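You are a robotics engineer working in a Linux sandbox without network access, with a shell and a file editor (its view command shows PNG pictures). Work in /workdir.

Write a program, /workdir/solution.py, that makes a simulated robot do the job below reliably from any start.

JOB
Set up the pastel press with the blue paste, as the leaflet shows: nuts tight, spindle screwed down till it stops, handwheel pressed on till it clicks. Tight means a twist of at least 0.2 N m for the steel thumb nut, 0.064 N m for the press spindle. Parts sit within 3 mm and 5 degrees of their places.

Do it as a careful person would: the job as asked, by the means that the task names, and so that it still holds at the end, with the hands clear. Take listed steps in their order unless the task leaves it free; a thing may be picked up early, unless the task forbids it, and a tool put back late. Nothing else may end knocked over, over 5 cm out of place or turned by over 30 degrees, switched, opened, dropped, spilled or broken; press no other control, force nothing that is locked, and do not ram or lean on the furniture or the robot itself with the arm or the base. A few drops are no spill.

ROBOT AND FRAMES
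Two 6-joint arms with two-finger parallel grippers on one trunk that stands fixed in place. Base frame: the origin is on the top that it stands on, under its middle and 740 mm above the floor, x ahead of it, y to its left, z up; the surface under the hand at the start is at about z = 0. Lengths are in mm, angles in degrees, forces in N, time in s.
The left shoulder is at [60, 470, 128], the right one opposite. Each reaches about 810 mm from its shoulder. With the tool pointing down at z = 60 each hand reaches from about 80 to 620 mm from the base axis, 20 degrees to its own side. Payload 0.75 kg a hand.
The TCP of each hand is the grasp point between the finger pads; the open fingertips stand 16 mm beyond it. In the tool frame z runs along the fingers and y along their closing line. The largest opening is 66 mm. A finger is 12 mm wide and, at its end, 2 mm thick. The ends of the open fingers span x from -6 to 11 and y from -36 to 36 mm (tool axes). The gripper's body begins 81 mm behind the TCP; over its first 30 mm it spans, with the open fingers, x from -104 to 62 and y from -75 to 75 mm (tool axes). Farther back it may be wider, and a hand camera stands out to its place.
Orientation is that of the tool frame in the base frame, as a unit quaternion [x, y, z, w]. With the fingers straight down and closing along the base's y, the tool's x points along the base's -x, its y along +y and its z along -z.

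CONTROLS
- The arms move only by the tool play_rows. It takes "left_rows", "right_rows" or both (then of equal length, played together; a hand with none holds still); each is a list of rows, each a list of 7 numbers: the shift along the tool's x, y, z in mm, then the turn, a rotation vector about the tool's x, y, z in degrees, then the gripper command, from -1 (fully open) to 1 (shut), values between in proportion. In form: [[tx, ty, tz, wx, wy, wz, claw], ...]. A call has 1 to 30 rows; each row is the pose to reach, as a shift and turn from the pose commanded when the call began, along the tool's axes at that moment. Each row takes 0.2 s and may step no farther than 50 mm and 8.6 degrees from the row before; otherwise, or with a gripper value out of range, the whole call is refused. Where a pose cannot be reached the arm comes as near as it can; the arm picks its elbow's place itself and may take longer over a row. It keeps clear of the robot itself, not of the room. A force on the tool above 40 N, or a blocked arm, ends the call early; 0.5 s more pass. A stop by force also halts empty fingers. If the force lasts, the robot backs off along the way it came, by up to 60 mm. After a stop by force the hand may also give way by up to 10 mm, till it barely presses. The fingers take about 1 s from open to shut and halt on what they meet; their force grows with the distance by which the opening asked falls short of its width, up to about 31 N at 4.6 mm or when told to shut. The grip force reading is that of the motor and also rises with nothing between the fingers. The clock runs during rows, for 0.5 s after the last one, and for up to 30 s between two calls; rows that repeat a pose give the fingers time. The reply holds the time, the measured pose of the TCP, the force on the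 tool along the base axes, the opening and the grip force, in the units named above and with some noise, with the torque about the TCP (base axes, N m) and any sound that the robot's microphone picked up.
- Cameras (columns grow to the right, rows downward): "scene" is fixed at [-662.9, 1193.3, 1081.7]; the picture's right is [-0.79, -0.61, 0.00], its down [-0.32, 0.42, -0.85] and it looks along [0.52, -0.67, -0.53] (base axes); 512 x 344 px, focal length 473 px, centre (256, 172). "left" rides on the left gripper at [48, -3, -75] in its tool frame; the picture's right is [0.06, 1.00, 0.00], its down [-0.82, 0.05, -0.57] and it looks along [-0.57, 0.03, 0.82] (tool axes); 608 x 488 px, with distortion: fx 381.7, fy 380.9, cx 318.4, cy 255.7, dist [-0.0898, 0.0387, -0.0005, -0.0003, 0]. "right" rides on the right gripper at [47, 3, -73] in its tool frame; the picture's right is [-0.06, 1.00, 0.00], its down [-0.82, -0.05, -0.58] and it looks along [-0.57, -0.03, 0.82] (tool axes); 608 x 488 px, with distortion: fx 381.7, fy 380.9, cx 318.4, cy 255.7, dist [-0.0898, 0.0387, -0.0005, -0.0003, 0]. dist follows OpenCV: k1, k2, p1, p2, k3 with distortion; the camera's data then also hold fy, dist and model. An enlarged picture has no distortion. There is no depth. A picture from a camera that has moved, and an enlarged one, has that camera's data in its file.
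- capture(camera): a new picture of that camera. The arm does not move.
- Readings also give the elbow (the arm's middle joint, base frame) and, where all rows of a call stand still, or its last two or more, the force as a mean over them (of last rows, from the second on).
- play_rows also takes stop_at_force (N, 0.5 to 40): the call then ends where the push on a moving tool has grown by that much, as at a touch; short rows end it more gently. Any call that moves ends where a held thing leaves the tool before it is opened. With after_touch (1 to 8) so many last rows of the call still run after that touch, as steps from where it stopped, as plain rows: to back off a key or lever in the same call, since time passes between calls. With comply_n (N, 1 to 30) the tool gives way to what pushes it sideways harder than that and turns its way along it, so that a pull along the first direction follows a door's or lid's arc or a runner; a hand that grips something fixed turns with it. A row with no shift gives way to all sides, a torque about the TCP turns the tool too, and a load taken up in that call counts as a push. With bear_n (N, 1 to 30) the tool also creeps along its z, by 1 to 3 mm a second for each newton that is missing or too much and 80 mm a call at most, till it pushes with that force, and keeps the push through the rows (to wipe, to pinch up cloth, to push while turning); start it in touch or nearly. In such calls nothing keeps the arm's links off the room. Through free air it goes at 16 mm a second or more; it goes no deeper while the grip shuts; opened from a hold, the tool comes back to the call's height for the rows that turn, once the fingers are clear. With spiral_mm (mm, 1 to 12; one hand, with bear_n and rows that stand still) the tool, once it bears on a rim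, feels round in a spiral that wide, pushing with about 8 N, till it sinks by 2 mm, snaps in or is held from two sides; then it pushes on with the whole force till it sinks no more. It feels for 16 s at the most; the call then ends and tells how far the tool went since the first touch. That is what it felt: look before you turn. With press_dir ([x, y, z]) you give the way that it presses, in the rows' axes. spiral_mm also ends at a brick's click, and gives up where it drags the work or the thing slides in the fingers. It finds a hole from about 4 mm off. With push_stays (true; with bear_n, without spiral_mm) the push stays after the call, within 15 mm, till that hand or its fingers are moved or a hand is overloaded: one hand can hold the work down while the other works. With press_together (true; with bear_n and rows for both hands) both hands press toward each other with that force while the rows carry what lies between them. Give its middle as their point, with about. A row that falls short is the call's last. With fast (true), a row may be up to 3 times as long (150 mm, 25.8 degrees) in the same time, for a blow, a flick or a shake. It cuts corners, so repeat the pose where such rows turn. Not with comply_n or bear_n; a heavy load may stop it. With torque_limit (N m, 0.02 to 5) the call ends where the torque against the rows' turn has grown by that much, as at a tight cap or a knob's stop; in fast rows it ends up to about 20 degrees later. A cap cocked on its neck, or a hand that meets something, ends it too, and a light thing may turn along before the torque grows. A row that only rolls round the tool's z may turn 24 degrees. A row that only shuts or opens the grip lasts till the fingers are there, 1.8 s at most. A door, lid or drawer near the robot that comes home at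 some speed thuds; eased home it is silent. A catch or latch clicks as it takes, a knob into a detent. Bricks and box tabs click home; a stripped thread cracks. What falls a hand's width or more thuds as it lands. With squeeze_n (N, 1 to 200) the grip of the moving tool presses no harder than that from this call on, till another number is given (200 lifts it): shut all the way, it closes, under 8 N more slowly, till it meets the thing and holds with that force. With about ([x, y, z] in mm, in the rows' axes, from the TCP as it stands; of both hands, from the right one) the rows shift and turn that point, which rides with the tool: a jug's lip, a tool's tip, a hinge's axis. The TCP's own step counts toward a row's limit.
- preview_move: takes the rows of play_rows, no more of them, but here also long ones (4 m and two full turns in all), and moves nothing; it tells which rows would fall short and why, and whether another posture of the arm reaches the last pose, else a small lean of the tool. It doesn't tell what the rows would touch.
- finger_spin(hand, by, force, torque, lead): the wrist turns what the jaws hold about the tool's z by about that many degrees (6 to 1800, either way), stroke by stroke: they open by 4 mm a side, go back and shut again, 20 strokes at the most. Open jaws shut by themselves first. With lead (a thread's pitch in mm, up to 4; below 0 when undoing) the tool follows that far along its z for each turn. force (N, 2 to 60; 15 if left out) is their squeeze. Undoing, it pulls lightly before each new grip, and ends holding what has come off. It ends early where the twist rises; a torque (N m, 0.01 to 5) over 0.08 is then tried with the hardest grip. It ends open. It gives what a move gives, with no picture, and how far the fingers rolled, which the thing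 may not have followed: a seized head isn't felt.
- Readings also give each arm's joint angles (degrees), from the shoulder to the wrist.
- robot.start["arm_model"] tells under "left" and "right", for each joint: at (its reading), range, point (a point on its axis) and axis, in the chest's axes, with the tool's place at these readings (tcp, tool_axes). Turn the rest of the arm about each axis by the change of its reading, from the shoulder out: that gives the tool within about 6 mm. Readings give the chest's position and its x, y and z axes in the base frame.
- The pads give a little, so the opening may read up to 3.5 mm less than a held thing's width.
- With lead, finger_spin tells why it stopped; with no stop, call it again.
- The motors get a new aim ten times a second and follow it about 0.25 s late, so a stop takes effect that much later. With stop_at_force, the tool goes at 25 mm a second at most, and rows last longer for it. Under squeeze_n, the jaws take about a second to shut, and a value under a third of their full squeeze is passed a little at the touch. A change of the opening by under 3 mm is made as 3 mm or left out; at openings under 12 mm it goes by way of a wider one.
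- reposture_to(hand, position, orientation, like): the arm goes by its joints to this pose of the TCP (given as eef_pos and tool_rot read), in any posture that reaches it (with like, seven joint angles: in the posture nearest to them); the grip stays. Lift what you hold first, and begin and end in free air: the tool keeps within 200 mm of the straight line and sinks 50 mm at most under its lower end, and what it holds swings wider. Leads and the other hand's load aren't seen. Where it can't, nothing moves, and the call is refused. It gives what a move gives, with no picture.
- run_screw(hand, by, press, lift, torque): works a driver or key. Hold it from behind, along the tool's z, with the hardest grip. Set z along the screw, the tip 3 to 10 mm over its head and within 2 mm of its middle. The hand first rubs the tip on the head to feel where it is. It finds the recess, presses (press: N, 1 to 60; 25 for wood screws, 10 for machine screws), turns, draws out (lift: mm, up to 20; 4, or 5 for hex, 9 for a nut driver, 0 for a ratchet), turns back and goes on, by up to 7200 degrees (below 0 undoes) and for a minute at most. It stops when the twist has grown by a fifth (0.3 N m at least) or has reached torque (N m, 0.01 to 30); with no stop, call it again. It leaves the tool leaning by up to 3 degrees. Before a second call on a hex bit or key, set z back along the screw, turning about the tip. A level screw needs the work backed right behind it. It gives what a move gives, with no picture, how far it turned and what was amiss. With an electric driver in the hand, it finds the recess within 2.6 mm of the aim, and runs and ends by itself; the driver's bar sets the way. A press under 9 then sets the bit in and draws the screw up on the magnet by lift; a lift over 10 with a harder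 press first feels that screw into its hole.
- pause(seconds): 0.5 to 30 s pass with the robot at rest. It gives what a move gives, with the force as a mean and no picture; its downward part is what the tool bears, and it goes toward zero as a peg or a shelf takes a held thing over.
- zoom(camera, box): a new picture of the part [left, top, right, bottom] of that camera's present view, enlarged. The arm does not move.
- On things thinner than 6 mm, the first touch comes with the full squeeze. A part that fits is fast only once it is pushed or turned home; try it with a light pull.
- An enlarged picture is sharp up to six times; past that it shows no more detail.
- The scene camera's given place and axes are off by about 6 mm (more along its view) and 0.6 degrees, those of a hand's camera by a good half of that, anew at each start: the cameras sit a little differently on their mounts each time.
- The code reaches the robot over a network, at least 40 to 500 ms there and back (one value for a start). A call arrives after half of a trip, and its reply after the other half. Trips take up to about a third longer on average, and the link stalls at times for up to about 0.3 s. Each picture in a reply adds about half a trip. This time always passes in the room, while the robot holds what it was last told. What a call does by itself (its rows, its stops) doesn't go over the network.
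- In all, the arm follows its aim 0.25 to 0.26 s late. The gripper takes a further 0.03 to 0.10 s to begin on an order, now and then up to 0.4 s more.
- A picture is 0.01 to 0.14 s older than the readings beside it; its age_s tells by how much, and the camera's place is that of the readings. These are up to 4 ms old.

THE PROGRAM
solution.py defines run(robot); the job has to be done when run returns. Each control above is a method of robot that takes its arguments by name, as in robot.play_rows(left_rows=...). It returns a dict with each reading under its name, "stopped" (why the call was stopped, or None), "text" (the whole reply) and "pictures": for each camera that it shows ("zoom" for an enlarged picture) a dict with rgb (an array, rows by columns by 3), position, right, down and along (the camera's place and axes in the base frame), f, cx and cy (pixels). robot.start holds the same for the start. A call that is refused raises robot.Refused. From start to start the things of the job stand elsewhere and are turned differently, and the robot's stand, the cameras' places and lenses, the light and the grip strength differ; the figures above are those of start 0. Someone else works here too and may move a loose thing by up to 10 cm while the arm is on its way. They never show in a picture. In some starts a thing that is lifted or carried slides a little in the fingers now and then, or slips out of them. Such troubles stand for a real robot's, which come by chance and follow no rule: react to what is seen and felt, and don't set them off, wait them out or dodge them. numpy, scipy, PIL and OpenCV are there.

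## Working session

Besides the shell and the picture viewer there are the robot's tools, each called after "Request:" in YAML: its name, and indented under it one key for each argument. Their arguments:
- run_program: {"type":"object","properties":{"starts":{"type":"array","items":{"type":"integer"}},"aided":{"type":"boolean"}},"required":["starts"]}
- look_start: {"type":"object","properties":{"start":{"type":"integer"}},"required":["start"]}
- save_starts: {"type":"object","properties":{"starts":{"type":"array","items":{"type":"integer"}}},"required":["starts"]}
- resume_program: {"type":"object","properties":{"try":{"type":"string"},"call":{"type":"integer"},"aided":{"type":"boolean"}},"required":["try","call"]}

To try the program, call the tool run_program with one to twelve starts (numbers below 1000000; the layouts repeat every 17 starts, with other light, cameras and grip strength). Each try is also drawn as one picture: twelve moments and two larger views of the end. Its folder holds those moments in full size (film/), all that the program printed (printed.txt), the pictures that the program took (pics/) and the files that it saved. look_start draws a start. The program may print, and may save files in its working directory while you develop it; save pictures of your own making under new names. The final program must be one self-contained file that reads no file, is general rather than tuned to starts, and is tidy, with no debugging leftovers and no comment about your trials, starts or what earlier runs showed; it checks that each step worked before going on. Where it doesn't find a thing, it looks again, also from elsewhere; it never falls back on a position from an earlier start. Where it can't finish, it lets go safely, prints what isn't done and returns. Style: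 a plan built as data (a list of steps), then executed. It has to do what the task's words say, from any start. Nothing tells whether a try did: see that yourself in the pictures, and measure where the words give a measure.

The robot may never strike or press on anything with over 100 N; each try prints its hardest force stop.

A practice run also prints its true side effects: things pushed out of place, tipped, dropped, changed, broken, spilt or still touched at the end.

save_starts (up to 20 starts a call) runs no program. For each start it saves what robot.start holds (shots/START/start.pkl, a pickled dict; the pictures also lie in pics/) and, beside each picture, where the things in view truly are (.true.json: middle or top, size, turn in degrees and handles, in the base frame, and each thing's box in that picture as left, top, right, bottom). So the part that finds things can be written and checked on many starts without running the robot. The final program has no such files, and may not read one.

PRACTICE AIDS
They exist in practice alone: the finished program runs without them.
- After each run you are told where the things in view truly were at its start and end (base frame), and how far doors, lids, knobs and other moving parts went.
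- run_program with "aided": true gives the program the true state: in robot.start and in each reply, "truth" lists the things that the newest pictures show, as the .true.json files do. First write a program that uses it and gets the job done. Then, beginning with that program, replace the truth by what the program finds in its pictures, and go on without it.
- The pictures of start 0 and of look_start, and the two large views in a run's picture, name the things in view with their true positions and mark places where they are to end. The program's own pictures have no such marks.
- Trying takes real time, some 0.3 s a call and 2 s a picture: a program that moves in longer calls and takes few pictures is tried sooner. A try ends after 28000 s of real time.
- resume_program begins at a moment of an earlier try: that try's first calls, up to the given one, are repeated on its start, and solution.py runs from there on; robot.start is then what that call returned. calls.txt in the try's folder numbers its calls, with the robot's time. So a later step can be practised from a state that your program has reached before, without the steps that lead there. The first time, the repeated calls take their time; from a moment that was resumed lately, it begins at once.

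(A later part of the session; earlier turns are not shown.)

```bash
cd /workdir && cat src/00_head.py src/10_shapes.py src/20_kin.py
```

```text
"""Set up the pastel press with the blue paste, in the leaflet's order.

The arms' readings are off by degrees, so both arms are first calibrated on the press itself.
Every part is then found by colour, measured by fitting its outline, and put in place by the
steps listed in PLAN. Lengths are in mm, angles in degrees, poses are 4 x 4 matrices.
"""
from collections import namedtuple
from contextlib import suppress
from dataclasses import dataclass, field
from functools import lru_cache, partial
from itertools import islice, product

import cv2
import numpy as np
from scipy.linalg import block_diag
from scipy.sparse.csgraph import dijkstra
from scipy.spatial.transform import Rotation


from hooks import log, show, checkpoint  #D
class Trouble(Exception):
    """Something did not go as intended; the step may be tried again."""


class Impasse(Exception):
    """The job cannot be finished."""


# ---------------------------------------------------------------- geometry

UP = np.array([0.0, 0.0, 1.0])
norm = np.linalg.norm


def vec(*values):
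    return np.array(values, float)


def pose(R=None, p=(0, 0, 0)):
    T = np.eye(4)
    T[:3, 3] = p
    if R is not None:
        T[:3, :3] = R
    return T


def shift(x, y, z):
    return pose(None, (x, y, z))


def turn(x, y, z):
    return pose(cv2.Rodrigues(np.radians(vec(x, y, z)))[0])


def twist(x):
    return shift(*x[:3]) @ turn(*x[3:])


def untwist(T):
    return np.r_[T[:3, 3], Rotation.from_matrix(T[:3, :3]).as_rotvec(degrees=True)]


def inv(T):
    return pose(T[:3, :3].T, -T[:3, :3].T @ T[:3, 3])


def apply(T, points):
    return np.asarray(points, float) @ T[:3, :3].T + T[:3, 3]


def flat(x, y, yaw, z=0.0):
    return shift(x, y, z) @ turn(0, 0, yaw)


def raised(T, height):
    return shift(0, 0, height) @ T


def heading(direction):
    return np.degrees(np.arctan2(direction[1], direction[0]))


def tilt(T):
    return np.degrees(np.arccos(np.clip(T[2, 2], -1, 1)))


def in_own_axes(T):
    """The matrix that takes a twist from the room's axes to those of a pose."""
    return np.kron(np.eye(2), T[:3, :3].T)


def between(start, end, share):
    """The pose that lies the given share of the straight way from start to end."""
    return start @ twist(untwist(inv(start) @ end) * share)


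# ---------------------------------------------------------------- shapes

def edge_line(a, b, step):
    a, b = np.asarray(a, float), np.asarray(b, float)
    n = max(2, int(norm(b - a) / step))
    return a + ((np.arange(n) + 0.5) / n)[:, None] * (b - a), np.tile((b - a) / norm(b - a), (n, 1))


def edge_circle(x, y, r, z, step):
    a = np.linspace(0, 2 * np.pi, max(12, int(2 * np.pi * r / step)), endpoint=False)
    return np.c_[x + r * np.cos(a), y + r * np.sin(a), z + 0 * a], np.c_[-np.sin(a), np.cos(a), 0 * a]


def crosses(planes, points, rays):
    """Which of the stretches points .. points + rays pass through the convex body n . p < d."""
    rate = rays @ planes[:, :3].T
    at = (planes[:, 3] - points @ planes[:, :3].T) / np.where(abs(rate) < 1e-9, 1e-9, rate)
    return np.where(rate <= -1e-9, at, 0).max(1, initial=0) < np.where(rate > -1e-9, at, 1).min(1, initial=1)


@dataclass(frozen=True)
class Drum:
    """An upright cylinder or tube. Its drawn edges: t(op rim), b(ottom rim), s(ides)."""
    r: float
    z0: float
    z1: float
    drawn: str = 'tbs'
    x: float = 0.0
    y: float = 0.0
    bore: float = 0.0

    def edges(self, eye, step):
        lines = [edge_circle(self.x, self.y, self.r, z, step)
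                 for letter, z in (('t', self.z1), ('b', self.z0)) if letter in self.drawn]
        away = eye[:2] - (self.x, self.y)
        if 's' in self.drawn and norm(away) > self.r * 1.05:
            for sign in (1, -1):
                a = np.arctan2(away[1], away[0]) + sign * np.arccos(self.r / norm(away))
                x, y = self.x + self.r * np.cos(a), self.y + self.r * np.sin(a)
                lean = norm(away) / norm(eye - (self.x, self.y, self.z1))
                lines.append(edge_line((x, y, self.z0), (x, y, self.z1), step / lean))
        return lines

    def hides(self, points, rays):
        if self.z1 - self.z0 < 0.7:
            return np.zeros(len(points), bool)
        off = points[:, :2] - (self.x, self.y)
        a, b = (rays[:, :2] ** 2).sum(1) + 1e-9, (off * rays[:, :2]).sum(1)
        root = np.sqrt(np.maximum(b * b - a * ((off ** 2).sum(1) - (self.r - 0.3) ** 2), 0))
        ends = (vec(self.z0 + 0.3, self.z1 - 0.3) - points[:, 2:]) / (rays[:, 2:] + 1e-9)
        enter = np.maximum((-b - root) / a, ends.min(1)).clip(min=0)
        leave = np.minimum((-b + root) / a, ends.max(1)).clip(max=1)
        if self.bore:
            return (enter < leave) & (norm([off + t[:, None] * rays[:, :2] for t in (enter, leave)], axis=2).max(0) > self.bore)
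        return enter < leave

    def bounds(self):
        """Middle, half sizes and the radius by which the outline is rounded."""
        return vec(self.x, self.y, (self.z0 + self.z1) / 2), vec(0, 0, (self.z1 - self.z0) / 2), self.r

    def hull(self):
        levels = np.linspace(self.z0, self.z1, 2 + int((self.z1 - self.z0) / 7))
        rims = [edge_circle(self.x, self.y, self.r, z, 10)[0] for z in levels]
        return np.vstack(rims + [(self.x, self.y, z) for z in levels])


@dataclass(frozen=True)
class Block:
    """A box. Its drawn edges: t(op), b(ottom), s(ides), or the o(utline) of a box with rounded edges."""
    x0: float
    x1: float
    y0: float
    y1: float
    z0: float
    z1: float
    drawn: str = 'tbs'

    def corners(self):
        return np.array([(self.x0, self.y0), (self.x1, self.y0), (self.x1, self.y1), (self.x0, self.y1)], float)

    def edges(self, eye, step):
        lines = []
        for a, b in zip(self.corners(), np.roll(self.corners(), -1, 0)):
            along = (b - a) / norm(b - a)
            if 's' in self.drawn:
                lines.append(edge_line((*a, self.z0), (*a, self.z1), step))
            levels = [vec(0, 0, z) for letter, z in (('t', self.z1), ('b', self.z0)) if letter in self.drawn]
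            if 'o' in self.drawn:
                out, r = vec(along[1], -along[0]), 1.5
                before = (eye[:2] - a) @ out
                grazing = vec(eye[2], -before) / np.hypot(eye[2], before)
                levels.append(vec(*out * r * (grazing[0] - 1), (r if before > -r else self.z1 - r) + r * grazing[1]))
            lines += [edge_line(vec(*a + 3 * along, 0) + level, vec(*b - 3 * along, 0) + level, step)
                      for level in levels]
        return lines

    def hides(self, points, rays):
        reach = vec(self.x1, self.y1, self.z1, -self.x0, -self.y0, -self.z0) - 0.3
        return crosses(np.c_[np.r_[np.eye(3), -np.eye(3)], reach], points, rays)

    def bounds(self):
        low, high = vec(self.x0, self.y0, self.z0), vec(self.x1, self.y1, self.z1)
        return (low + high) / 2, (high - low) / 2, 0.0

    def hull(self):
        middle, half, _ = self.bounds()
        grid = np.stack(np.meshgrid(*(np.linspace(-1, 1, 2 + int(size / 6)) for size in half)), -1).reshape(-1, 3)
        return middle + half * grid[abs(grid).max(1) == 1]


@dataclass(frozen=True)
class Finger:
    """One finger in the tool frame, at the given opening."""
    opening: float
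    sign: int

    def edges(self, eye, step):
        ends = (((7.6, -0.12, 16.3), (-0.2, -0.12, 16.3)), ((9.0, 2.92, 14.3), (13.1, 11.44, -5.7)),
                ((-1.96, 0.08, 14.3), (-15.68, 3.92, -23.7)))
        return [edge_line(*(np.add(pair, (0, self.opening / 2, 0)) * (1, self.sign, 1)), 1.0) for pair in ends]

    def hides(self, points, rays):
        planes = np.array([(0, 0, 1, 17.2), (1, 0, 0.25, 13.5), (-1, 0, 0.361, 8.1), (0, -1, -0.1, -0.8),
                           (0, 1, 0.43, 10.0), (0, 0, -1, 60)])
        mirror = (1, self.sign, 1)
        return crosses(planes, points * mirror - (0, self.opening / 2, 0), rays * mirror)

    def hull(self):
        return np.array([(x, self.sign * (self.opening / 2 + y), z) for z in (16, 10, 3, -5, -14, -24, -35, -46, -56, -66)
                         for x in np.linspace(max(0.361 * z - 8, -27), min(13.5 - 0.25 * z, 27), 3 if z > -20 else 5)
                         for y in np.linspace(0, min(9.7 - 0.4 * z, 30), 2 if z > -20 else 4)])


def ring(r, z, x=0.0, y=0.0):
    return Drum(r, z, z, 't', x, y)


def hull(solids):
    """Points all over the surface of some solids."""
    return np.vstack([solid.hull() for solid in solids])


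WIDE_OPEN = 66.0
POST_Y, SHOULDER_Z, STUD_Z = 58.0, 156.0, 184.0

SHAPES = {
    'press': [Block(-90, 50.1, -95.1, 95.1, 0, 7.8, 'o'), Block(-38, 38, -73, 73, 0, 41, ''),
              Block(-40, 40, -75, 75, 40, 49.5, 't'), ring(11.4, 49.5),
              *[Drum(7.9, 49.5, SHOULDER_Z, 'ts', 0, y) for y in (-POST_Y, POST_Y)],
              *[Drum(3.8, SHOULDER_Z, STUD_Z - 3, 's', 0, y) for y in (-POST_Y, POST_Y)],
              *[Drum(3, STUD_Z - 3, STUD_Z, '', 0, y) for y in (-POST_Y, POST_Y)],
              *[ring(4.15, 8.1, x, y) for x in (-78.1, 38.5) for y in (-84.2, 84.2)]],
    'tray': [Block(-55.1, 55.1, -25.5, 25.5, 0, 15.3, 't'), Block(-54.3, 54.3, -24.6, 24.6, 0, 0, 'b')],
    'die': [Drum(25, 12, 20), Drum(10.9, 1.4, 12, 'bs'), Drum(9.4, 0, 1.4, ''), Drum(19.8, 20, 30),
            Drum(18, 30, 32, 't'), ring(11, 32), ring(5.8, 0)],
    'barrel': [Drum(24.93, 1, 69.25, bore=20.25), Drum(24, 0, 70, '', bore=20.25), ring(20.25, 70), ring(20.25, 0)],
    'slug': [Drum(19, 3, 43), Drum(16, 0, 46, 'tb')],
    'piston': [Drum(19.75, 2, 16.5, 'bs'), Drum(19.1, 0, 17.3, 't'), Drum(11, 17.3, 31, 'bs'), Drum(10, 31, 32.2, 't')],
    'yoke': [Block(-74.9, 74.9, -16.9, 16.9, 0.4, 13.8), Drum(13.95, 14.7, 21.4), ring(6.65, 22.2), ring(6.65, 0),
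             *[ring(4.7, z, x) for z in (0, 14) for x in (-POST_Y, POST_Y)]],
    'nut': [Drum(13.2, 4.5, 14, 'b'), Drum(8, 0.7, 4.5, 'b'), Drum(12.93, 14, 15, 't'), ring(4.3, 15), ring(4.2, 0)],
    'spindle': [Drum(13.8, 47.2, 60, 'bs'), Drum(4.5, 0, 8, 'bs'), Drum(5.8, 8, 47, ''), Drum(13.45, 60, 60.7, 't'),
                Drum(5, 60.7, 71.5, 'bs'), Drum(3.5, 71.5, 72.7, 't')],
    'handwheel': [Drum(28.3, 4, 16.1), Drum(11, 0.4, 18, 'b'), ring(20.8, 3.9), ring(5.2, 0)],
    'holder': [Block(-25, 25, -25, 25, 0, 32), ring(6.7, 32)],
    'leaflet': [Block(0, 285, -213, 213, -120, 0)],
    'tub': [Drum(41, 0, 79, 't')],
}


@dataclass(eq=False)
class Thing:
    """Something in the room. state: 'fixed', 'loose' (on the table), 'held' or 'fitted' (on the press)."""
    kind: str
    pose: np.ndarray
    state: str = 'loose'
    solids: list = field(default_factory=list)

    def __post_init__(self):
        self.solids = self.solids or SHAPES[self.kind]

    @property
    def at(self):
        return self.pose[:3, 3]

    @property
    def points(self):
        return apply(self.pose, hull(self.solids))

    @property
    def middle(self):
        """The middle of its widest piece."""
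        return apply(self.pose, self.solids[0].bounds()[0])

    @property
    def is_round(self):
        return isinstance(self.solids[0], Drum)


# The face by which each thing is found from above: a rectangle of half sizes x, y, grown by a radius.
Face = namedtuple('Face', 'colour height x y radius hole')
FACES = {
    'leaflet': Face('table', 0, 8, 210, 0, 0),
    'tub': Face('vivid', 76, 0, 0, 41, 0),
    'holder': Face('wood', 32, 25, 25, 0, 0),
    'tray': Face('plain', 8, 53, 24, 0, 0),
    'die': Face('brass', 20, 0, 0, 25, 0),
    'barrel': Face('grey', 70, 0, 0, 24.6, 20.2),
    'slug': Face('blue', 35, 0, 0, 19, 0),
    'piston': Face('grey', 19, 0, 0, 19.5, 0),
    'yoke': Face('red', 14, 75, 17, 0, 0),
    'nut': Face('grey', 15, 0, 0, 13, 4.3),
    'spindle': Face('grey', 60, 0, 0, 13.5, 0),
    'handwheel': Face('black', 14, 0, 0, 28.6, 0),
}
FALLEN_FACES = {'barrel': Face('plain', 32, 35, 22, 0, 0), 'nut': Face('grey', 16, 0, 0, 11, 0),
                'spindle': Face('grey', 18, 0, 0, 11, 0), 'handwheel': Face('black', 35, 27, 10, 0, 0)}


def standing(kind, x, y, yaw):
    """A thing that stands on the table the right way up."""
    return Thing(kind, flat(x, y, yaw) @ (shift(-10, 0, 0) @ turn(0, -70, 0) if kind == 'leaflet' else np.eye(4)))


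# The steepest tilt from which each part rights itself, and those at which it can come to rest when it has fallen.
RIGHTING = {'tray': 70, 'die': 69, 'barrel': 30, 'slug': 30, 'piston': 52, 'yoke': 62, 'nut': 67, 'spindle': 0,
            'handwheel': 72}
FALLEN_TILTS = {'tray': (90,), 'die': (38, 117, 180), 'barrel': (90,), 'slug': (90,), 'piston': (90, 121, 180),
                'yoke': (90, 180), 'nut': (90, 180), 'spindle': (78, 100), 'handwheel': (90, 180)}


def resting(kind, x, y, attitude):
    """A thing that touches the table in the given attitude, with its middle over a point."""
    thing = Thing(kind, attitude)
    thing.pose = shift(x - thing.middle[0], y - thing.middle[1], -thing.points[:, 2].min()) @ attitude
    return thing


def ways_to_lie(thing):
    """All the poses in which a thing might rest at its place, if it may have fallen over."""
    if thing.is_round:
        attitudes = [turn(0, 0, yaw) @ turn(0, angle, 0) for angle in (0, *FALLEN_TILTS[thing.kind])
                     for yaw in range(0, 360, 20 if angle % 180 else 360)]
    else:
        attitudes = [turn(0, 0, heading(thing.pose[:, 0]) + half) @ turn(angle, 0, 0)
                     for angle in (0, *FALLEN_TILTS[thing.kind]) for half in range(0, 360, 180 if angle % 180 else 360)]
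    return [resting(thing.kind, *thing.middle[:2], attitude).pose for attitude in attitudes]


# ---------------------------------------------------------------- arm model

SHOULDERS = {'left': vec(60, 470, 127.7), 'right': vec(60, -470, 127.7)}
LINKS = np.array([(0, 0, 0), (0, 0, 0), (59.55, 0, 300.1), (0, 0, 200), (0, 0, 100), (0, 0, 199.5)])
JOINT_AXES = (2, 1, 1, 2, 1, 2)
LOWEST, HIGHEST = vec(-170, -95, 27, -120, 14, -171), vec(170, 67, 168, 120, 124.5, 171)
LINK_MASSES = ((1, (20, 0, 200), 0.8), (2, (0, 0, 105), 0.3), (3, (0, 0, 50), 0.4), (5, (0, 0, -100), 0.9))


def link_frames(joints):
    """The six link frames (the last is the tool) about the shoulder, for each row of joint angles."""
    angles = np.radians(np.atleast_2d(joints))
    frames = np.tile(np.eye(4), (len(angles), 6, 1, 1))
    frames[:, :, :3, 3] = LINKS
    for i, axis in enumerate(JOINT_AXES):
        a, b = (axis + 1) % 3, (axis + 2) % 3
        frames[:, i, a, a] = frames[:, i, b, b] = np.cos(angles[:, i])
        frames[:, i, b, a], frames[:, i, a, b] = np.sin(angles[:, i]), -np.sin(angles[:, i])
        if i:
            frames[:, i] = frames[:, i - 1] @ frames[:, i]
    return frames


def solve_joints(tools):
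    """Joint angles, elbow up, for tool poses about the shoulder; out of reach the arm is left straight."""
    wrist = tools[:, :3, 3] - LINKS[5, 2] * tools[:, :3, 2]
    upper, lower, knee = norm(LINKS[2]), 300.0, np.arctan2(LINKS[2, 0], LINKS[2, 2])
    bend = np.arccos(np.clip(((wrist ** 2).sum(1) - upper ** 2 - lower ** 2) / (2 * upper * lower), -1, 1))
    joints = np.zeros((len(tools), 6))
    joints[:, 0] = np.arctan2(wrist[:, 1], wrist[:, 0])
    joints[:, 1] = (np.arctan2(norm(wrist[:, :2], axis=1), wrist[:, 2]) - knee
                    - np.arctan2(lower * np.sin(bend), upper + lower * np.cos(bend)))
    joints[:, 2] = bend + knee
    R = link_frames(np.degrees(joints))[:, 2, :3, :3].transpose(0, 2, 1) @ tools[:, :3, :3]
    joints[:, 3] = np.arctan2(R[:, 1, 2], R[:, 0, 2])
    joints[:, 4] = np.arccos(np.clip(R[:, 2, 2], -1, 1))
    joints[:, 5] = np.arctan2(R[:, 2, 1], -R[:, 2, 0])
    return np.degrees(joints)


def joint_room(joints):
    """Degrees left to the nearest joint limit; below zero where a posture cannot be taken."""
    camera_to_forearm = np.maximum(97 - joints[..., 4], 143 - abs(joints[..., 5]))
    return np.minimum(np.minimum(joints - LOWEST, HIGHEST - joints).min(-1), camera_to_forearm)


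def turning_effect(axes, origins, point):
    """Columns of shift and turn of a point for one degree about each of the axes."""
    return np.c_[np.radians(np.cross(axes, point - origins)), axes].T


def frame_effect(frame, point):
    """Columns of shift and turn of a point for a unit twist of the frame that carries it."""
    return np.c_[np.r_[frame[:3, :3], np.zeros((3, 3))], turning_effect(frame[:3, :3].T, frame[:3, 3], point)]


def joint_effect(frames, point):
    return turning_effect(frames[range(6), :3, JOINT_AXES], frames[:, :3, 3], point)


def gravity_torques(joints):
    frames = link_frames(joints)
    torques = np.zeros((len(frames), 6))
    for link, centre, mass in LINK_MASSES:
        levers = (frames[:, link] @ vec(*centre, 1))[:, None, :3] - frames[:, :link + 1, :3, 3]
        axes = frames[:, range(link + 1), :3, JOINT_AXES[:link + 1]].transpose(1, 0, 2)
        torques[:, :link + 1] += (axes[..., 1] * levers[..., 0] - axes[..., 0] * levers[..., 1]) * mass * 9.81e-3
    return torques


class ArmModel:
    """Where tool and camera truly are for given motor angles.

    errors has a row each for joint zeros, sag per N m, joint scale, the arm's footing and the camera's mount.
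    """
    SPREAD = np.array([(1.5, 1, 1, 4, 2, 5), (0, .05, .1, .3, .3, 0), (.002,) * 6, (3, 4, 2, .35, .35, 0),
                       (2.2, 2.2, 6, .25, .25, .25)]) + 1e-6
    MIDDLE = vec(0, 10, 70, 0, 100, 0)

    def __init__(self, side, mount):
        self.shoulder = shift(*SHOULDERS[side])
        self.read_mount = mount
        self.errors = np.zeros((5, 6))

    @property
    def footing(self):
        return self.shoulder @ twist(self.errors[3])

    @property
    def mount(self):
        return self.read_mount @ twist(self.errors[4])

    def deflection(self, joints):
        return self.errors[0] + self.errors[1] * gravity_torques(joints) + self.errors[2] * (joints - self.MIDDLE)

    def frames(self, joints):
        return self.footing @ link_frames(joints + self.deflection(joints))

    def tool(self, joints):
        return self.frames(joints)[0, 5]

    def read_tool(self, joints):
        return self.shoulder @ link_frames(joints)[0, 5]

    def joints_for(self, tools):
        """Motor angles that truly bring the tool to a pose, or to each of many."""
        tools = np.asarray(tools)
        true = solve_joints(inv(self.footing) @ tools.reshape(-1, 4, 4))
        return (true - self.deflection(true - self.errors[0])).reshape(*tools.shape[:-2], 6)

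    def sharpened(self, joints, read_tool, trust=1.0):
        """Rounded joint readings, improved with the tool pose that was read."""
        joints, rounded = joints.copy(), joints
        weights = vec(1, 1, 1, 9, 9, 9)
        for _ in range(2):
            frames = self.shoulder @ link_frames(joints)[0]
            J = joint_effect(frames, frames[5, :3, 3])
            miss = np.r_[(read_tool - frames[5])[:3, 3], untwist(read_tool @ inv(frames[5]))[3:]]
            joints += np.linalg.solve(J.T * weights @ J + 9 * trust * np.eye(6),
                                      J.T @ (weights * miss) + 9 * trust * (rounded - joints))
        return joints

    def error_effect(self, joints, point, in_hand):
        """How a point that rides with the camera moves with each entry of errors."""
        frames = self.frames(joints)[0]
        J = joint_effect(frames, point)
        arm = np.c_[J, J * gravity_torques(joints), J * (joints - self.MIDDLE), frame_effect(self.footing, point)]
        return np.c_[arm * (not in_hand), frame_effect(frames[5] @ self.mount, point)]
```

```bash
cd /workdir && cat src/30_view.py src/40_calib.py
```

```text
# ---------------------------------------------------------------- pictures

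Fit = namedtuple('Fit', 'pose weight slope score count')


def ramp(value, low, high):
    return np.clip((value - low) / (high - low), 0, 1)


def sample(image, pixels, border=cv2.BORDER_REPLICATE):
    pixels = pixels.astype(np.float32)
    return cv2.remap(image, pixels[..., 0], pixels[..., 1], cv2.INTER_LINEAR, borderMode=border)


class View:
    """A picture from a hand camera, with the posture in which it was taken."""

    def __init__(self, picture, model, joints, opening):
        self.rgb, self.model, self.joints = picture['rgb'], model, joints
        self.focal = vec(picture['f'], picture.get('fy', picture['f']))
        self.centre = vec(picture['cx'], picture['cy']) - 0.5
        self.lens = np.array(picture.get('dist', np.zeros(5)), float)
        self.fingers = [Finger(opening, 1), Finger(opening, -1)]
        self.robot = []

    @property
    def smooth(self):
        return cv2.GaussianBlur(self.rgb.astype(np.float32), (0, 0), 0.7)

    @property
    @lru_cache(maxsize=6)
    def lab(self):
        return cv2.cvtColor(self.smooth / 255, cv2.COLOR_RGB2Lab)

    @property
    @lru_cache(maxsize=2)
    def colours(self):
        """Maps from 0 to 1 of where the picture has each named colour, judged against the table's own."""
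        return colour_maps(self.smooth, self.open_pixels())

    @property
    def tool(self):
        return self.model.tool(self.joints)

    @property
    def camera(self):
        return self.tool @ self.model.mount

    def project(self, points):
        xy = points[..., :2] / np.maximum(points[..., 2:], 1.0)
        r2 = np.minimum((xy ** 2).sum(-1, keepdims=True), 2.0)
        x, y = np.clip(xy[..., :1], -2, 2), np.clip(xy[..., 1:], -2, 2)
        k1, k2, p1, p2 = self.lens[:4]
        skew = np.concatenate([2 * p1 * x * y + p2 * (r2 + 2 * x * x), p1 * (r2 + 2 * y * y) + 2 * p2 * x * y], -1)
        return (xy * (1 + k1 * r2 + k2 * r2 * r2) + skew) * self.focal + self.centre

    def rays(self, pixels):
        K = np.array([(self.focal[0], 0, self.centre[0]), (0, self.focal[1], self.centre[1]), (0, 0, 1)])
        xy = cv2.undistortPoints(np.array(pixels, float).reshape(-1, 1, 2), K, self.lens).reshape(-1, 2)
        return np.c_[xy, np.ones(len(xy))]

    def on_level(self, pixels, height):
        """Where the rays through the pixels meet a level plane."""
        camera = self.camera
        rays = self.rays(pixels) @ camera[:3, :3].T
        return camera[:3, 3] + rays * (height - camera[2, 3]) / np.minimum(rays[:, 2:], -0.05)

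    def sees(self, points, blockers):
        """Which points (camera frame) are in the picture and behind none of the (solids, pose) blockers."""
        pixels = self.project(points)
        seen = (points[:, 2] > 20) & (pixels > 4).all(1) & (pixels < np.subtract(self.rgb.shape[1::-1], 5)).all(1)
        for solids, place in blockers:
            back = inv(place)
            local = apply(back, points[seen])
            seen[seen] = ~np.any([solid.hides(local, back[:3, 3] - local) for solid in solids], 0)
        return seen

    def outline(self, solids, place, blockers):
        """The visible edge points of a body at place (camera frame), with their pixels and normals."""
        step = max(0.6, 3.0 * norm(place[:3, 3]) / self.focal[0])
        lines = [line for solid in solids for line in solid.edges(inv(place)[:3, 3], step)]
        points, tangents = (np.vstack(column) for column in zip(*lines))
        own = [(solids, place)] if solids is not self.fingers else []
        seen = self.sees(apply(place, points), own + blockers)
        points, tangents = points[seen], tangents[seen]
        pixels = self.project(apply(place, points))
        normals = (self.project(apply(place, points + 0.1 * tangents)) - pixels)[:, ::-1] * (1, -1)
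        return points, pixels, normals / (norm(normals, axis=1, keepdims=True) + 1e-12)

    def find_edges(self, pixels, normals, reach):
        """For each pixel, the distance along its normal to the likeliest edge, and how distinct that is."""
        steps = np.arange(-reach - 2, reach + 3)
        along = pixels[:, None] + steps[:, None] * normals[:, None]
        sideways = normals[:, None, ::-1] * (1.5, -1.5)
        profile = sum(sample(self.lab, along + k * sideways) for k in (-1, 0, 1)) / 3
        contrast = norm(profile[:, 2:] - profile[:, :-2], axis=-1)
        a, b, c = contrast[:, :-2], contrast[:, 1:-1], contrast[:, 2:]
        peaks = np.where((b >= a) & (b > c), b, 0)
        offsets = steps[2:-2] + np.clip(0.5 * (a - c) / np.minimum(a - 2 * b + c, -1e-6), -0.5, 0.5)
        best = range(len(peaks)), (np.minimum(peaks, 12) * np.exp(-(offsets / reach) ** 2)).argmax(1)
        return offsets[best], ramp(peaks[best], 1.2, 6.0)

    def best_shift(self, points, normals, doubt, reach):
        """The likely shift of some edge points (camera frame), by up to reach pixels, that lays them best on edges."""
        steps = np.arange(-reach, reach + 0.1, 1.5)
        grid = np.stack(np.meshgrid(steps, steps), -1).reshape(-1, 2)
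        effect = self.project(points.mean(0) + np.eye(3)) - self.project(points.mean(0))
        shifts = grid @ np.linalg.solve(effect.T @ doubt @ effect + 0.02 * np.eye(2), effect.T @ doubt)
        every = max(1, len(points) // 120)
        moved, across = self.project(points[::every] + shifts[:, None]), 1.5 * normals[::every]
        step = sample(self.lab, moved + across) - sample(self.lab, moved - across)
        contrast = np.minimum(norm(step, axis=-1), 12) + np.minimum(norm(step[..., 1:], axis=-1), 12)
        unlikely = (shifts @ np.linalg.inv(doubt + 0.01 * np.eye(3)) * shifts).sum(1)
        return shifts[(contrast.mean(1) * (1 - unlikely / 100)).argmax()]

    def edge_effect(self, place, points, normals):
        """How far each edge point moves along its normal (pixels) with a twist of its body."""
        seen = apply(place, points)
        pull = normals * self.focal / seen[:, 2:]
        pull = np.c_[pull, -(pull * seen[:, :2]).sum(1) / seen[:, 2]] @ place[:3, :3]
        return np.c_[pull, np.radians(np.cross(points, pull))]

    def align(self, solids, guess, doubt, blockers):
        """Fit a body's outline to the picture, from a guess (camera frame) with covariance doubt."""
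        firmness = np.linalg.inv(doubt + 1e-6 * np.eye(6))
        place, fit = guess, Fit(guess, np.zeros((6, 6)), np.zeros(6), 0.0, 0)
        points, pixels, normals = self.outline(solids, place, blockers)
        if len(points) < 12:
            return fit
        J = self.edge_effect(place, points, normals)
        spread = np.sqrt(np.percentile((J @ doubt * J).sum(1), 85))
        if spread > 1.5:
            axes = place[:3, :3]
            move = self.best_shift(apply(place, points), normals, axes @ doubt[:3, :3] @ axes.T, min(3 * spread, 45))
            place = shift(*move) @ place
        for reach in [r for r in (12, 9, 6) if r < spread] + [4, 3, 2, 2]:
            points, pixels, normals = self.outline(solids, place, blockers)
            if len(points) < 12:
                break
            offsets, strength = self.find_edges(pixels, normals, reach)
            J, move = self.edge_effect(place, points, normals), np.zeros(6)
            drift = firmness @ untwist(inv(guess) @ place)
            for scale in (0.6, 0.4, 0.3, 0.3):
                weights = strength / (1 + ((offsets - J @ move) / (scale * reach)) ** 2) ** 2 / (0.35 * reach) ** 2
                weight = J.T * weights @ J
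                move = np.linalg.solve(weight + firmness, J.T @ (weights * offsets) - drift)
            place, misses = place @ twist(move), offsets - J @ move
            score = ((abs(misses) < 1.0) & (strength > 0.2)).mean()
            fit = Fit(place, weight, J.T @ (weights * misses), score, len(points))
        return fit

    def best_fit(self, solids, guesses, blockers):
        """Fit from several guesses, each with its doubt; the first is given up only for one that is clearly better."""
        fits = [self.align(solids, guess, doubt, blockers) for guess, doubt in guesses]
        rival = max(fits, key=lambda fit: fit.score * (fit.count >= 25))
        return rival if rival.score > fits[0].score + 0.12 else fits[0]

    def from_above(self, colour, xs, ys, height, blockers):
        """A colour map laid on a level grid, and the weight that the view has at each of its cells."""
        coarse = np.meshgrid(xs.reshape(-1, 4).mean(1), ys.reshape(-1, 4).mean(1), height, indexing='ij')
        points = apply(inv(self.camera), np.concatenate(coarse, -1))
        nearness = np.clip(points[..., 2:], 0, 1) * (300 / norm(points, axis=-1, keepdims=True)) ** 3
        if blockers:
            nearness *= self.sees(points.reshape(-1, 3), blockers).reshape(nearness.shape)
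        fine = cv2.resize(np.dstack([self.project(points), nearness]).astype(np.float32), (len(ys), len(xs)))
        return [fine[..., 2] * sample(self.colours[name], fine, cv2.BORDER_CONSTANT) for name in (colour, 'room')]

    def open_pixels(self):
        """A map of where the picture shows the room and not the fingers."""
        height, width = self.rgb.shape[:2]
        grid = np.stack(np.meshgrid(np.arange(1.5, width, 4), np.arange(1.5, height, 4)), -1)
        far = apply(self.model.mount, self.rays(grid) * 300)
        hidden = np.any([finger.hides(far, self.model.mount[:3, 3] - far) for finger in self.fingers], 0)
        hidden = cv2.resize(hidden.reshape(grid.shape[:2]).astype(np.uint8), (width, height))
        return 1 - cv2.dilate(hidden, np.ones((7, 7), np.uint8)).astype(np.float32)


def colour_maps(rgb, room):
    logs = np.log(rgb + 4)
    tones = np.stack([logs[..., 0] - logs[..., 1], logs[..., 2] - logs[..., 1], logs[..., 1]], -1)
    some = tones[::4, ::4][room[::4, ::4] > 0]
    table = vec(0.14, -0.29, 5.0)
    for width in (0.16, 0.1, 0.07):
        near = (norm(some[:, :2] - table[:2], axis=1) < width) & (some[:, 2] > 4.0)
        if near.sum() > 100:
            table = np.median(some[near], 0)
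    red, blue, light = np.moveaxis(tones - table.astype(np.float32), -1, 0)
    colourless = ramp(blue, 0.6, 0.5) * ramp(red, -0.25, -0.18)
    plain = colourless * ramp(blue - red, 0.14, 0.24)
    maps = {
        'room': 1.0,
        'table': ramp(np.hypot(red, blue), 0.16, 0.1) * ramp(light, -0.9, -0.7),
        'vivid': ramp(np.hypot(red, blue), 0.33, 0.45),
        'green': ramp(red, -0.18, -0.25) * ramp(blue, 0.5, 0.4) * ramp(blue, 0.03, 0.1),
        'plain': plain,
        'grey': plain * ramp(light, -0.65, -0.45),
        'black': colourless * ramp(blue - red, 0.03, 0.13) * ramp(light, -0.25, -0.7),
        'blue': ramp(blue, 0.55, 0.75),
        'red': ramp(red, 0.35, 0.5),
        'brass': ramp(blue, -0.35, -0.6) * ramp(red, 0.55, 0.4),
        'wood': ramp(red, 0.04, 0.08) * ramp(red, 0.45, 0.35) * ramp(blue, -0.45, -0.3),
    }
    return {name: (value * room).astype(np.float32) for name, value in maps.items()}


# ---------------------------------------------------------------- calibration

Sighting = namedtuple('Sighting', 'model joints thing pose weight slope')


class Calibration:
    """A joint estimate of both arms' errors and of where the things on the table stand.

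    It is the least-squares fit to all sightings; one whose thing is None shows the arm's own fingers.
    moves holds, for each thing, the x, y and yaw by which it has been moved from where it was first supposed.
    """
    SCATTER = vec(0.2, 0.2, 0.25, 0.04, 0.04, 0.04)

    def __init__(self, models):
        self.models, self.things, self.sightings, self.moves = list(models), [], [], np.zeros(0)
        self.spread = np.tile(ArmModel.SPREAD.ravel(), 2)
        self.covariance = np.diag(self.spread ** 2)

    def include(self, thing, spread=3.0):
        if thing is not None and thing not in self.things:
            self.things.append(thing)
            self.moves, self.spread = np.r_[self.moves, 0, 0, 0], np.r_[self.spread, [spread] * 3]
            self.covariance = block_diag(self.covariance, np.eye(3) * spread ** 2)

    def forget(self, thing):
        """Keep what a thing has told about the arms, but no longer say where it is."""
        if thing in self.things:
            stand_in = Thing(thing.kind, thing.pose)
            self.things[self.things.index(thing)] = stand_in
            self.sightings = [s._replace(thing=stand_in) if s.thing is thing else s for s in self.sightings]

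    def predict(self, model, joints, thing):
        """Where the camera should see a thing, and how that changes with each unknown."""
        tool = model.tool(joints)
        place = tool if thing is None else thing.pose
        effect = np.zeros((6, len(self.spread)))
        first = 30 * self.models.index(model)
        effect[:, first:first + 30] = -model.error_effect(joints, place[:3, 3], thing is None)
        if thing in self.things:
            first = 60 + 3 * self.things.index(thing)
            effect[:, first:first + 3] = np.eye(6)[:, (0, 1, 5)]
        return inv(tool @ model.mount) @ place, in_own_axes(place) @ effect

    def expect(self, view, thing):
        """Where a view should show a thing, with the covariance of that."""
        place, effect = self.predict(view.model, view.joints, thing)
        return place, effect @ self.covariance @ effect.T + np.diag(self.SCATTER ** 2) * 9

    def add(self, view, thing, fit):
        self.include(thing)
        scatter = self.SCATTER * (1 if thing is None or thing.kind == 'press' else vec(2, 2, 6, 100, 100, 5))
        own = in_own_axes(np.eye(4) if thing is None else thing.pose)
        kept = np.eye(6) - fit.weight @ np.linalg.inv(fit.weight + own / scatter ** 2 @ own.T)
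        self.sightings.append(Sighting(view.model, view.joints, thing, fit.pose, kept @ fit.weight, kept @ fit.slope))
        self.solve()

    def solve(self):
        for iteration in range(8):
            normal = np.diag(self.spread ** -2.0)
            pull = -normal @ np.r_[np.ravel([model.errors for model in self.models]), self.moves]
            for s in self.sightings:
                place, effect = self.predict(s.model, s.joints, s.thing)
                miss = untwist(inv(s.pose) @ place)
                belief = 1 / (1 + miss @ s.weight @ miss / 40) if iteration > 1 or s is not self.sightings[-1] else 1
                normal += belief * effect.T @ s.weight @ effect
                pull += belief * effect.T @ (s.slope - s.weight @ miss)
            self.covariance = np.linalg.inv(normal)
            change = self.covariance @ pull
            self.moves += change[60:]
            for model, part in zip(self.models, change[:60].reshape(2, 5, 6)):
                model.errors += part
            for thing, (x, y, yaw) in zip(self.things, change[60:].reshape(-1, 3)):
                thing.pose = shift(*thing.at) @ flat(x, y, yaw) @ pose(thing.pose[:3, :3])
            if iteration > 1 and abs(change).max() < 0.02:
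                break
```

```bash
cd /workdir && cat src/50_arm.py src/55_room.py
```

```text
# ---------------------------------------------------------------- moving an arm

def eased(count):
    """Shares of the way for so many rows, starting and ending gently."""
    speeds = np.minimum(np.minimum(np.arange(count), np.arange(count)[::-1]) + 0.7, 3)
    return np.cumsum(speeds) / speeds.sum()


def row_count(start, end, step, angle=7.5):
    change = untwist(inv(start) @ end)
    return max(norm(change[:3]) / step, norm(change[3:]) / angle)


class Arm:
    """One arm: what it reads, what it was last told, and how to make it truly follow."""
    SAG = vec(0, -0.188, -0.1, -0.5, -0.3, 0)
    FRICTION, LOAD_FRICTION = vec(0.16, 0.58, 0.47, 0.16, 0.22, 0.2), vec(0, 0.08, 0, 0, 0, 0)

    def __init__(self, side, robot, readings):
        self.side, self.robot, self.readings = side, robot, readings
        self.signs = vec(-1, 1, 1, -1, 1, -1) if side == 'left' else np.ones(6)
        self.model = ArmModel(side, np.eye(4))
        self.command, self.anchored = self.model.read_tool(self.joints), False
        self.model.read_mount = inv(self.command) @ camera_pose(robot.start['pictures'][side])
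        self.claw = 1 - 2 * min(self.opening / WIDE_OPEN, 1)
        self.trim = np.zeros(6)
        self.held, self.hold, self.shut_at = None, None, 0.0
        self.clicks, self.mishaps = 0, np.zeros((0, 6))

    def reading(self, name):
        return np.array(self.readings[f'{self.side}_{name}'], float)

    @property
    def joints(self):
        read_tool = pose(Rotation.from_quat(self.reading('tool_rot')).as_matrix(), self.reading('eef_pos'))
        return self.model.sharpened(np.delete(self.reading('joint angles'), 2) * self.signs, read_tool)

    @property
    def tool(self):
        return self.model.tool(self.joints)

    @property
    def opening(self):
        return float(self.reading('width'))

    @property
    def twist(self):
        """The clockwise torque about the upright, from the last joint alone, which has the least friction."""
        along = self.model.read_tool(self.joints)[:3, 2]
        return along @ self.reading('wrist_torque') / self.tool[2, 2]

    def wariness(self, postures):
        """A cost for postures like those in which something has gone wrong."""
        return 15 * ramp(abs(postures[:, None] - self.mishaps).max(2), 45, 15).sum(1)

    def call(self, control, **arguments):
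        try:
            reply = getattr(self.robot, control)(**arguments)
        except self.robot.Refused as refusal:
            raise Trouble(f'the {self.side} arm refuses to move ({refusal})') from refusal
        self.readings.update(reply)
        self.clicks += 'snap' in reply['text']
        if reply.get('stopped') or 'heard' in reply['text']: log('   !', reply.get('stopped'), [l for l in reply['text'].split(chr(10)) if 'heard' in l])  #D
        return reply

    def look(self):
        picture = self.robot.capture(camera=self.side)['pictures'][self.side]
        read_tool = camera_pose(picture) @ inv(self.model.read_mount)
        return View(picture, self.model, self.model.sharpened(self.joints, read_tool, 0.02), self.opening)

    def imagine(self, joints):
        """A view that tells what the lens would take in from a posture."""
        return View(self.robot.start['pictures'][self.side], self.model, joints, WIDE_OPEN)

    def lead(self, joints, sense):
        """How far the motors' aim has to lie beyond the joints when these turn in the given sense."""
        torques = gravity_torques(joints).reshape(joints.shape)
        return self.trim + self.SAG * torques + (self.FRICTION + self.LOAD_FRICTION * abs(torques)) * sense

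    def strain(self):
        """How far the motors' aim lies beyond the joints now."""
        return solve_joints((inv(self.model.shoulder) @ self.command)[None])[0] - self.joints

    def relax(self):
        """Take the lead out of the command, so that the arm does not creep on."""
        self.play([self.model.read_tool(self.joints + self.lead(self.joints, 0))])

    def anchor(self):
        """Tell the arm in absolute terms to stay where it is, so that its command is known exactly."""
        aim = self.joints + self.lead(self.joints, 0)
        command = self.model.read_tool(aim)
        with suppress(Trouble):
            self.call('reposture_to', hand=self.side, position=command[:3, 3].tolist(),
                      orientation=Rotation.from_matrix(command[:3, :3]).as_quat().tolist(),
                      like=np.insert(aim * self.signs, 2, 0).tolist())
            self.command, self.anchored = command, True
        log('   anchored', self.anchored)  #D

    def play(self, commands, angle=8.3, **options):
        """Command tool poses, a row for each. Tells whether the arm went all the way."""
        poses = [self.command]
        for command in commands:
            count, last = int(row_count(poses[-1], command, 48, angle)) + 1, poses[-1]
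            poses += [between(last, command, (k + 1) / count) for k in range(count)]
        for chunk in np.array_split(poses[1:], (len(poses) + 28) // 30):
            rows = [[*untwist(inv(self.command) @ command).round(4).tolist(), float(self.claw)] for command in chunk]
            reply = self.call('play_rows', **{f'{self.side}_rows': rows}, **options)
            if reply['stopped'] or 'out of reach' in reply['text']:
                log('   ! cut short', reply['text'].split(chr(10))[-1][:200])  #D
                self.command, self.anchored = self.model.read_tool(self.joints), False
                self.check_load()
                return False
            self.command = chunk[-1]
            self.check_load()
        return True

    def has_load(self):
        return self.held is not None and self.opening > self.shut_at - 6

    def check_load(self):
        if self.held and not self.has_load():
            raise Trouble(f'the {self.held.kind} has left the fingers')

    def sweep(self, path, learning=0.7, **options):
        """Follow rows of joint angles, leading each joint by its sag and friction, and learn from how it ends."""
        if not self.anchored:
            self.anchor()
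        joints = self.joints
        middle = self.lead(joints, 0)
        runs = [np.clip((self.strain() - middle) / (self.lead(joints, 1) - middle), -1, 1)]
        for step in np.diff(np.vstack([joints, path]), axis=0):
            runs.append(np.clip(np.where(step * runs[-1] < 0, np.clip(runs[-1], -1, 1), runs[-1]) + step / 0.1, -6, 6))
        commands = [self.model.read_tool(aim) for aim in path + self.lead(path, np.clip(runs[1:], -1, 1))]
        if not self.play(commands + commands[-1:], **options):
            return False
        surprise = np.clip(self.strain() - self.lead(self.joints, np.sign(runs[-1])), -0.5, 0.5)
        self.trim += learning * surprise * (abs(runs[-1]) == 6)
        return True

    def line(self, *targets, step=12.0):
        """Move the tool straight to each pose in turn, by about step mm a row, and so that the shoulder keeps up."""
        tools = [self.tool]
        for target in targets:
            start = tools[-1]
            count = max(row_count(start, target, step), np.ptp(self.model.joints_for([start, target])[:, 1]))
            tools += [between(start, target, share) for share in eased(int(count + 2.5))]
        if not self.sweep(self.model.joints_for(tools[1:])):
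            raise Trouble(f'the {self.side} hand was stopped on its way')

    def glide(self, *offsets, step=3.0):
        """Shift the command by each offset in turn. Rows that do not turn are followed most repeatably."""
        commands = [self.command]
        for offset in offsets:
            commands += [shift(*offset * share) @ commands[-1] for share in eased(int(norm(offset) / step + 1.5))]
        return self.play(commands[1:])

    def first_in_reach(self, tools):
        in_reach = joint_room(self.model.joints_for(tools)) > 3
        return tools[np.argmax(in_reach) if in_reach.any() else -1]

    def drawn_back(self, tool, most):
        """A pose as far back along the fingers as the arm can go, up to so many mm."""
        return self.first_in_reach([tool @ shift(0, 0, -back) for back in range(most, 15, -5)])

    def run_up(self, tool, most=30):
        """A pose, up to so many mm higher, from which coming down to the given one takes up the joints' slack."""
        outward, sideways = turn(0, 0, self.model.joints_for(tool)[0])[:3, :2].T
        return self.first_in_reach([shift(*height * UP + 5 * sideways - inward * outward) @ tool
                                    for height in np.arange(most, 0, -12.5) for inward in (0, 8, 16, 24)])

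    def come_down_to(self, tool):
        self.line(self.run_up(tool), tool)

    def settle(self, goal, point, within):
        """Bring a point of the tool within so many mm of a goal, each time coming down in just the same way."""
        run_up = (self.run_up(self.tool) - self.tool)[:3, 3]
        for attempt in range(10):
            miss = goal - apply(self.tool, point)
            log('   settle', -miss)  #D
            if norm(miss[:2]) < within * (1 + 0.2 * attempt) and -6 < miss[2] < 2.5:
                return
            if not self.glide(miss / np.sqrt(1 + 1.5 * attempt) + run_up, -run_up, step=10):
                break
        raise Trouble(f'the {self.side} arm does not come to rest where it should')

    def lower(self, height, force=4.5):
        """Go straight down to a height, or till something bears the tool. Gives what is left of the way."""
        force += max(self.reading('force')[2], 1.5)
        for _ in range(14):
            gap = self.tool[2, 3] - height
            log('   lower', gap, self.tool[:2, 3], self.reading('force'))  #D
            if gap < 0.9 or self.reading('force')[2] > force or not self.glide(-UP * np.clip(gap, 1.5, 7)):
                break
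        return self.tool[2, 3] - height

    def swivel(self, start, pivot, angle, sink, dip=0.0, **options):
        """Turn clockwise about an upright axis while sinking, on the way by a dip more. Tells whether that got done."""
        upright = tilt(start) > 179
        shares = eased(int(abs(angle) / (22 if upright else 7.5) + 2.3))
        stages = list(zip(angle * shares, sink * shares + dip * ramp(shares, 1, 0.7)))
        if upright:
            return self.play([self.command @ flat(0, 0, *stage) for stage in stages], 24, **options)
        return self.sweep(self.model.joints_for([screwed(start, pivot, *stage) for stage in stages]), 0, **options)

    def set_jaws(self, opening):
        """Choose the opening that the jaws take during the next move."""
        self.claw = 1 - 2 * np.clip(opening / WIDE_OPEN, 0, 1)

    def jaws(self, opening, **options):
        self.set_jaws(opening)
        self.play([self.command], **options)

    def close_on(self, thing, width):
        self.jaws(0, squeeze_n=SQUEEZES.get(thing.kind, 200))
        self.shut_at = self.opening
        if abs(self.opening + 1 - width) > 3:
            raise Trouble(f'the {thing.kind} was not gripped')

    def let_go(self):
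        """Open the fingers and draw them back."""
        self.held = None
        self.relax()
        self.jaws(max(self.shut_at + 10, self.opening))
        self.line(self.drawn_back(self.tool, 45), step=8)


def screwed(T, pivot, angle, sink):
    """A pose turned clockwise about the upright through a point, and lowered."""
    return shift(*pivot - sink * UP) @ turn(0, 0, -angle) @ shift(*-pivot) @ T


def turned(start, end):
    """How far a tool has turned clockwise about the upright, up to nearly a whole turn."""
    return (heading(start[:, 1]) - heading(end[:, 1]) + 10) % 360 - 10


def camera_pose(picture):
    axes = np.array([picture[name] for name in ('right', 'down', 'along')], float).T
    return pose(Rotation.from_matrix(axes).as_matrix(), picture['position'])


# ---------------------------------------------------------------- keeping clear

HAND = [Block(-17, 17, -76, 76, -101, -74), Block(-29, 29, -34, 34, -101, -73), Block(-38, 18, -20, 38, -135, -100),
        Block(-114, -60, -23, 23, -140, -96), Block(-60, -38, -14, 14, -125, -100), Block(28, 62, -12, 12, -100, -72),
        Drum(34, -230, -135)]
FOREARM, UPPER_ARM = Block(-26, 26, -38, 38, -20, 320), Block(-25, 85, -50, 50, 0, 325)
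HAND_POINTS = hull(HAND)
FAR, TRAVEL_HEIGHT = 40.0, 88.0
REST = vec(0, -25, 95, 0, 105, 0)


def finger_points(opening):
    return hull([Finger(opening, 1), Finger(opening, -1)])


def lowest(frames, cloud):
    """The height of the lowest point of a cloud that rides with a frame, or with each of many."""
    return (frames[..., 2, :3] @ cloud.T).min(-1) + frames[..., 2, 3]


def distances(things, points):
    """For each point, how far it is from the nearest of the things, up to twice FAR."""
    nearest = np.full(len(points), 2 * FAR)
    for thing in things:
        middles, halves, radii = map(np.array, zip(*(solid.bounds() for solid in thing.solids if solid.z1 > solid.z0)))
        reach = halves + radii[:, None] + 2 * FAR
        x, y, z = thing.pose[:3, :3].T @ (points - thing.at).T
        low, high = (middles - reach).min(0), (middles + reach).max(0)
        near = np.flatnonzero((x > low[0]) & (x < high[0]) & (y > low[1]) & (y < high[1]) & (z < high[2]))
        x, y, z = (abs(axis[near] - middles[:, i, None]) - halves[:, i, None] for i, axis in enumerate((x, y, z)))
        nearest[near] = np.minimum(nearest[near], corner_distance(corner_distance(x, y) - radii[:, None], z).min(0))
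    return nearest


def corner_distance(a, b):
    """The distance from a square corner, given how far a point lies outside each of its two faces."""
    return np.sqrt(np.maximum(a, 0) ** 2 + np.maximum(b, 0) ** 2) + np.minimum(np.maximum(a, b), 0)


class Cloud:
    """Points on a moving body, sorted into cells so that only those near something have to be looked at."""

    def __init__(self, points):
        cells, cell_of = np.unique(np.floor(points / 32), axis=0, return_inverse=True)
        self.points, self.middles, self.cell_of = points, cells * 32 + 16, cell_of.ravel()

    def distances(self, things, frames):
        """For each pose of the body, how far it is from the things, up to FAR."""
        middles = self.middles @ frames[:, :3, :3].transpose(0, 2, 1) + frames[:, None, :3, 3]
        rough = distances(things, middles.reshape(-1, 3)).reshape(middles.shape[:2])
        frame, point = np.nonzero((rough - 28 < np.minimum(rough.min(1, keepdims=True) + 28, FAR))[:, self.cell_of])
        nearest = np.full(len(frames), FAR)
        points = np.einsum('pij,pj->pi', frames[frame, :3, :3], self.points[point]) + frames[frame, :3, 3]
        if len(points):
            np.minimum.at(nearest, frame, distances(things, points))
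        return nearest


def hand_with(points):
    """The hand, with the points of its fingers and of what they hold."""
    return Cloud(np.vstack([HAND_POINTS, points]))


FOREARM_CLOUD, OPEN_HAND = Cloud(FOREARM.hull()), hand_with(finger_points(WIDE_OPEN))


class Room:
    """All that is known to stand in the arms' way, and ways round it."""

    def __init__(self, arms):
        self.arms = arms
        footing = [Drum(102, 0, 22), Drum(68, 0, 90), Drum(110, 90, 190), Block(-210, 0, -50, 50, 0, 50)]
        self.things = [Thing('arm base', shift(*at[:2], 0), 'fixed', footing) for at in SHOULDERS.values()]
        self.things += [Thing('mast foot', np.eye(4), 'fixed', [Drum(52, 0, 32), Drum(42, 0, 85)]),
                        Thing('mast', shift(0, 0, 60) @ turn(0, -18, 0), 'fixed', [Drum(40, 0, 600)])]

    def all(self, kind, state=None):
        return [thing for thing in self.things if thing.kind == kind and state in (None, thing.state)]

    def gap_round(self, thing, ignoring=()):
        """How far a thing stands from all others."""
        others = [other for other in self.things if other.state != 'held' and other not in (thing, *ignoring)]
        return distances(others, thing.points).min()

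    def has_space_for(self, thing):
        return self.gap_round(thing) > -4

    def gap_round_circle(self, spot, radius, ignoring=()):
        return self.gap_round(Thing('circle', shift(*spot[:2], 0), 'loose', [Drum(radius, 0, 40)]), ignoring)

    def obstacles(self, arm, ignoring=()):
        things = [thing for thing in self.things if thing.state != 'held' and thing not in ignoring]
        for other in self.arms:
            if other not in (arm, *ignoring):
                frames = other.model.frames(other.joints)[0]
                hand = [Block(-114, 62, -76, 76, -230, -72), Block(-28, 28, -62, 62, -72, 17)]
                things += [Thing('arm', frames[link], 'fixed', solids)
                           for link, solids in ((1, [UPPER_ARM]), (2, [FOREARM]), (5, hand))]
        return things

    def clearance(self, arm, path, hand, ignoring=()):
        """For each posture, how far the forearm and the hand are from all things, and the hand's body from the table."""
        frames, things = arm.model.frames(path), self.obstacles(arm, ignoring)
        return np.min([hand.distances(things, frames[:, 5]), FOREARM_CLOUD.distances(things, frames[:, 2]),
                       lowest(frames[:, 5], HAND_POINTS)], 0)

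    def route(self, arm, goal, margin):
        """Postures through which an arm can swing to a goal, keeping the margin wherever its two ends allow."""
        points = finger_points(max(arm.opening, (1 - arm.claw) * WIDE_OPEN / 2))
        hand = hand_with(np.vstack([points, apply(arm.hold, hull(arm.held.solids))]) if arm.held else points)
        floor = TRAVEL_HEIGHT - margin

        def room_at(postures):
            tools = arm.model.frames(postures)[:, 5]
            return tools[:, :3, 3], np.c_[self.clearance(arm, postures, hand), lowest(tools, hand.points) - floor]

        def shortfall(postures):
            places, room = room_at(postures)
            wanted = (end_room + 0.2 * norm(places[:, None] - end_places, axis=2, keepdims=True)).min(1)
            return np.maximum(np.minimum(wanted, margin) - 1 - room, 0).max(1)

        ends = np.array([arm.joints, goal])
        end_places, end_room = room_at(ends)
        stops = waypoints(arm, ends)
        stops = np.vstack([ends, stops[shortfall(stops) < 4]])
        places = link_frames(stops)[:, 5, :3, 3]
        costs = 3 + norm(places[:, None] - places, axis=2) / 40 + norm(stops[:, None] - stops, axis=2) / 30
        known = np.zeros(costs.shape, bool)
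        while True:
            lengths, previous = dijkstra(costs * np.where(known, 1, 1 + known.sum() / 40), indices=1,
                                         return_predecessors=True)
            if np.isinf(lengths[0]) or known.sum() > 800:
                raise Trouble(f'there is no clear way for the {arm.side} arm')
            path = [0]
            while path[-1] != 1:
                path.append(previous[path[-1]])
            legs = [leg for leg in zip(path, path[1:]) if not known[leg]]
            if not legs:
                log('route', path, known.sum() // 2, sum(costs[leg] for leg in zip(path, path[1:])), places[path, 2] + 128, end_room[:, 0])  #D
                return stops[path]
            for a, b in legs:
                lack = shortfall(np.linspace(stops[a], stops[b], 3 + int(swing_rows(stops[a], stops[b]) * 2.5))).max()
                costs[a, b] = costs[b, a] = costs[a, b] + (2 * lack if lack < min(12, end_room[:, 0].min() + 3) else np.inf)
                known[a, b] = known[b, a] = True

    def travel(self, arm, goal, margin=28.0):
        """Swing an arm to a posture, round all that is in the way; more gently with a load."""
        stops = self.route(arm, goal, margin)
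        path = [start + share * (end - start) for start, end in zip(stops, stops[1:])
                for share in eased(int(swing_rows(start, end) * (1.4 if arm.held else 1) + 3))]
        if not arm.sweep(np.array(path + [goal])):
            raise Trouble(f'the {arm.side} arm was stopped on its way')

    def park(self, but=None):
        for arm in self.arms:
            if arm is not but and abs(arm.joints - REST).max() > 8:
                self.travel(arm, REST)


def waypoints(arm, ends):
    """Postures with the tool beside and above where it is at the two ends of a route, and some high up."""
    sideways = [np.zeros(3)] + [turn(0, 0, yaw)[:3, 0] * far for yaw in range(0, 360, 45) for far in (80, 170)]
    shifts = np.array([shift(*offset + height * UP) for offset in sideways for height in (10, 50, 110, 180, 270)])
    high = [vec(waist, -15, 85, 0, 105, roll) for waist in np.linspace(*ends[:, 0], 3)
            for roll in np.clip(np.linspace(*ends[:, 5], 3), -140, 140)]
    stops = np.vstack([arm.model.joints_for(shifts @ arm.model.tool(end)) for end in ends] + high)
    return stops[joint_room(stops) > 1]


def swing_rows(start, end):
    """How many rows at full speed a swing between two postures takes."""
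    tools = link_frames(np.linspace(start, end, 5))[:, 5]
    cosines = ((tools[1:, :3, :3] * tools[:-1, :3, :3]).sum((1, 2)) - 1) / 2
    angle = np.degrees(np.arccos(min(cosines.min() + 1e-9, 1)))
    return max(norm(np.diff(tools[:, :3, 3], axis=0), axis=1).max() / 11, angle / 1.95, abs(end - start)[1] / 2.8)
```

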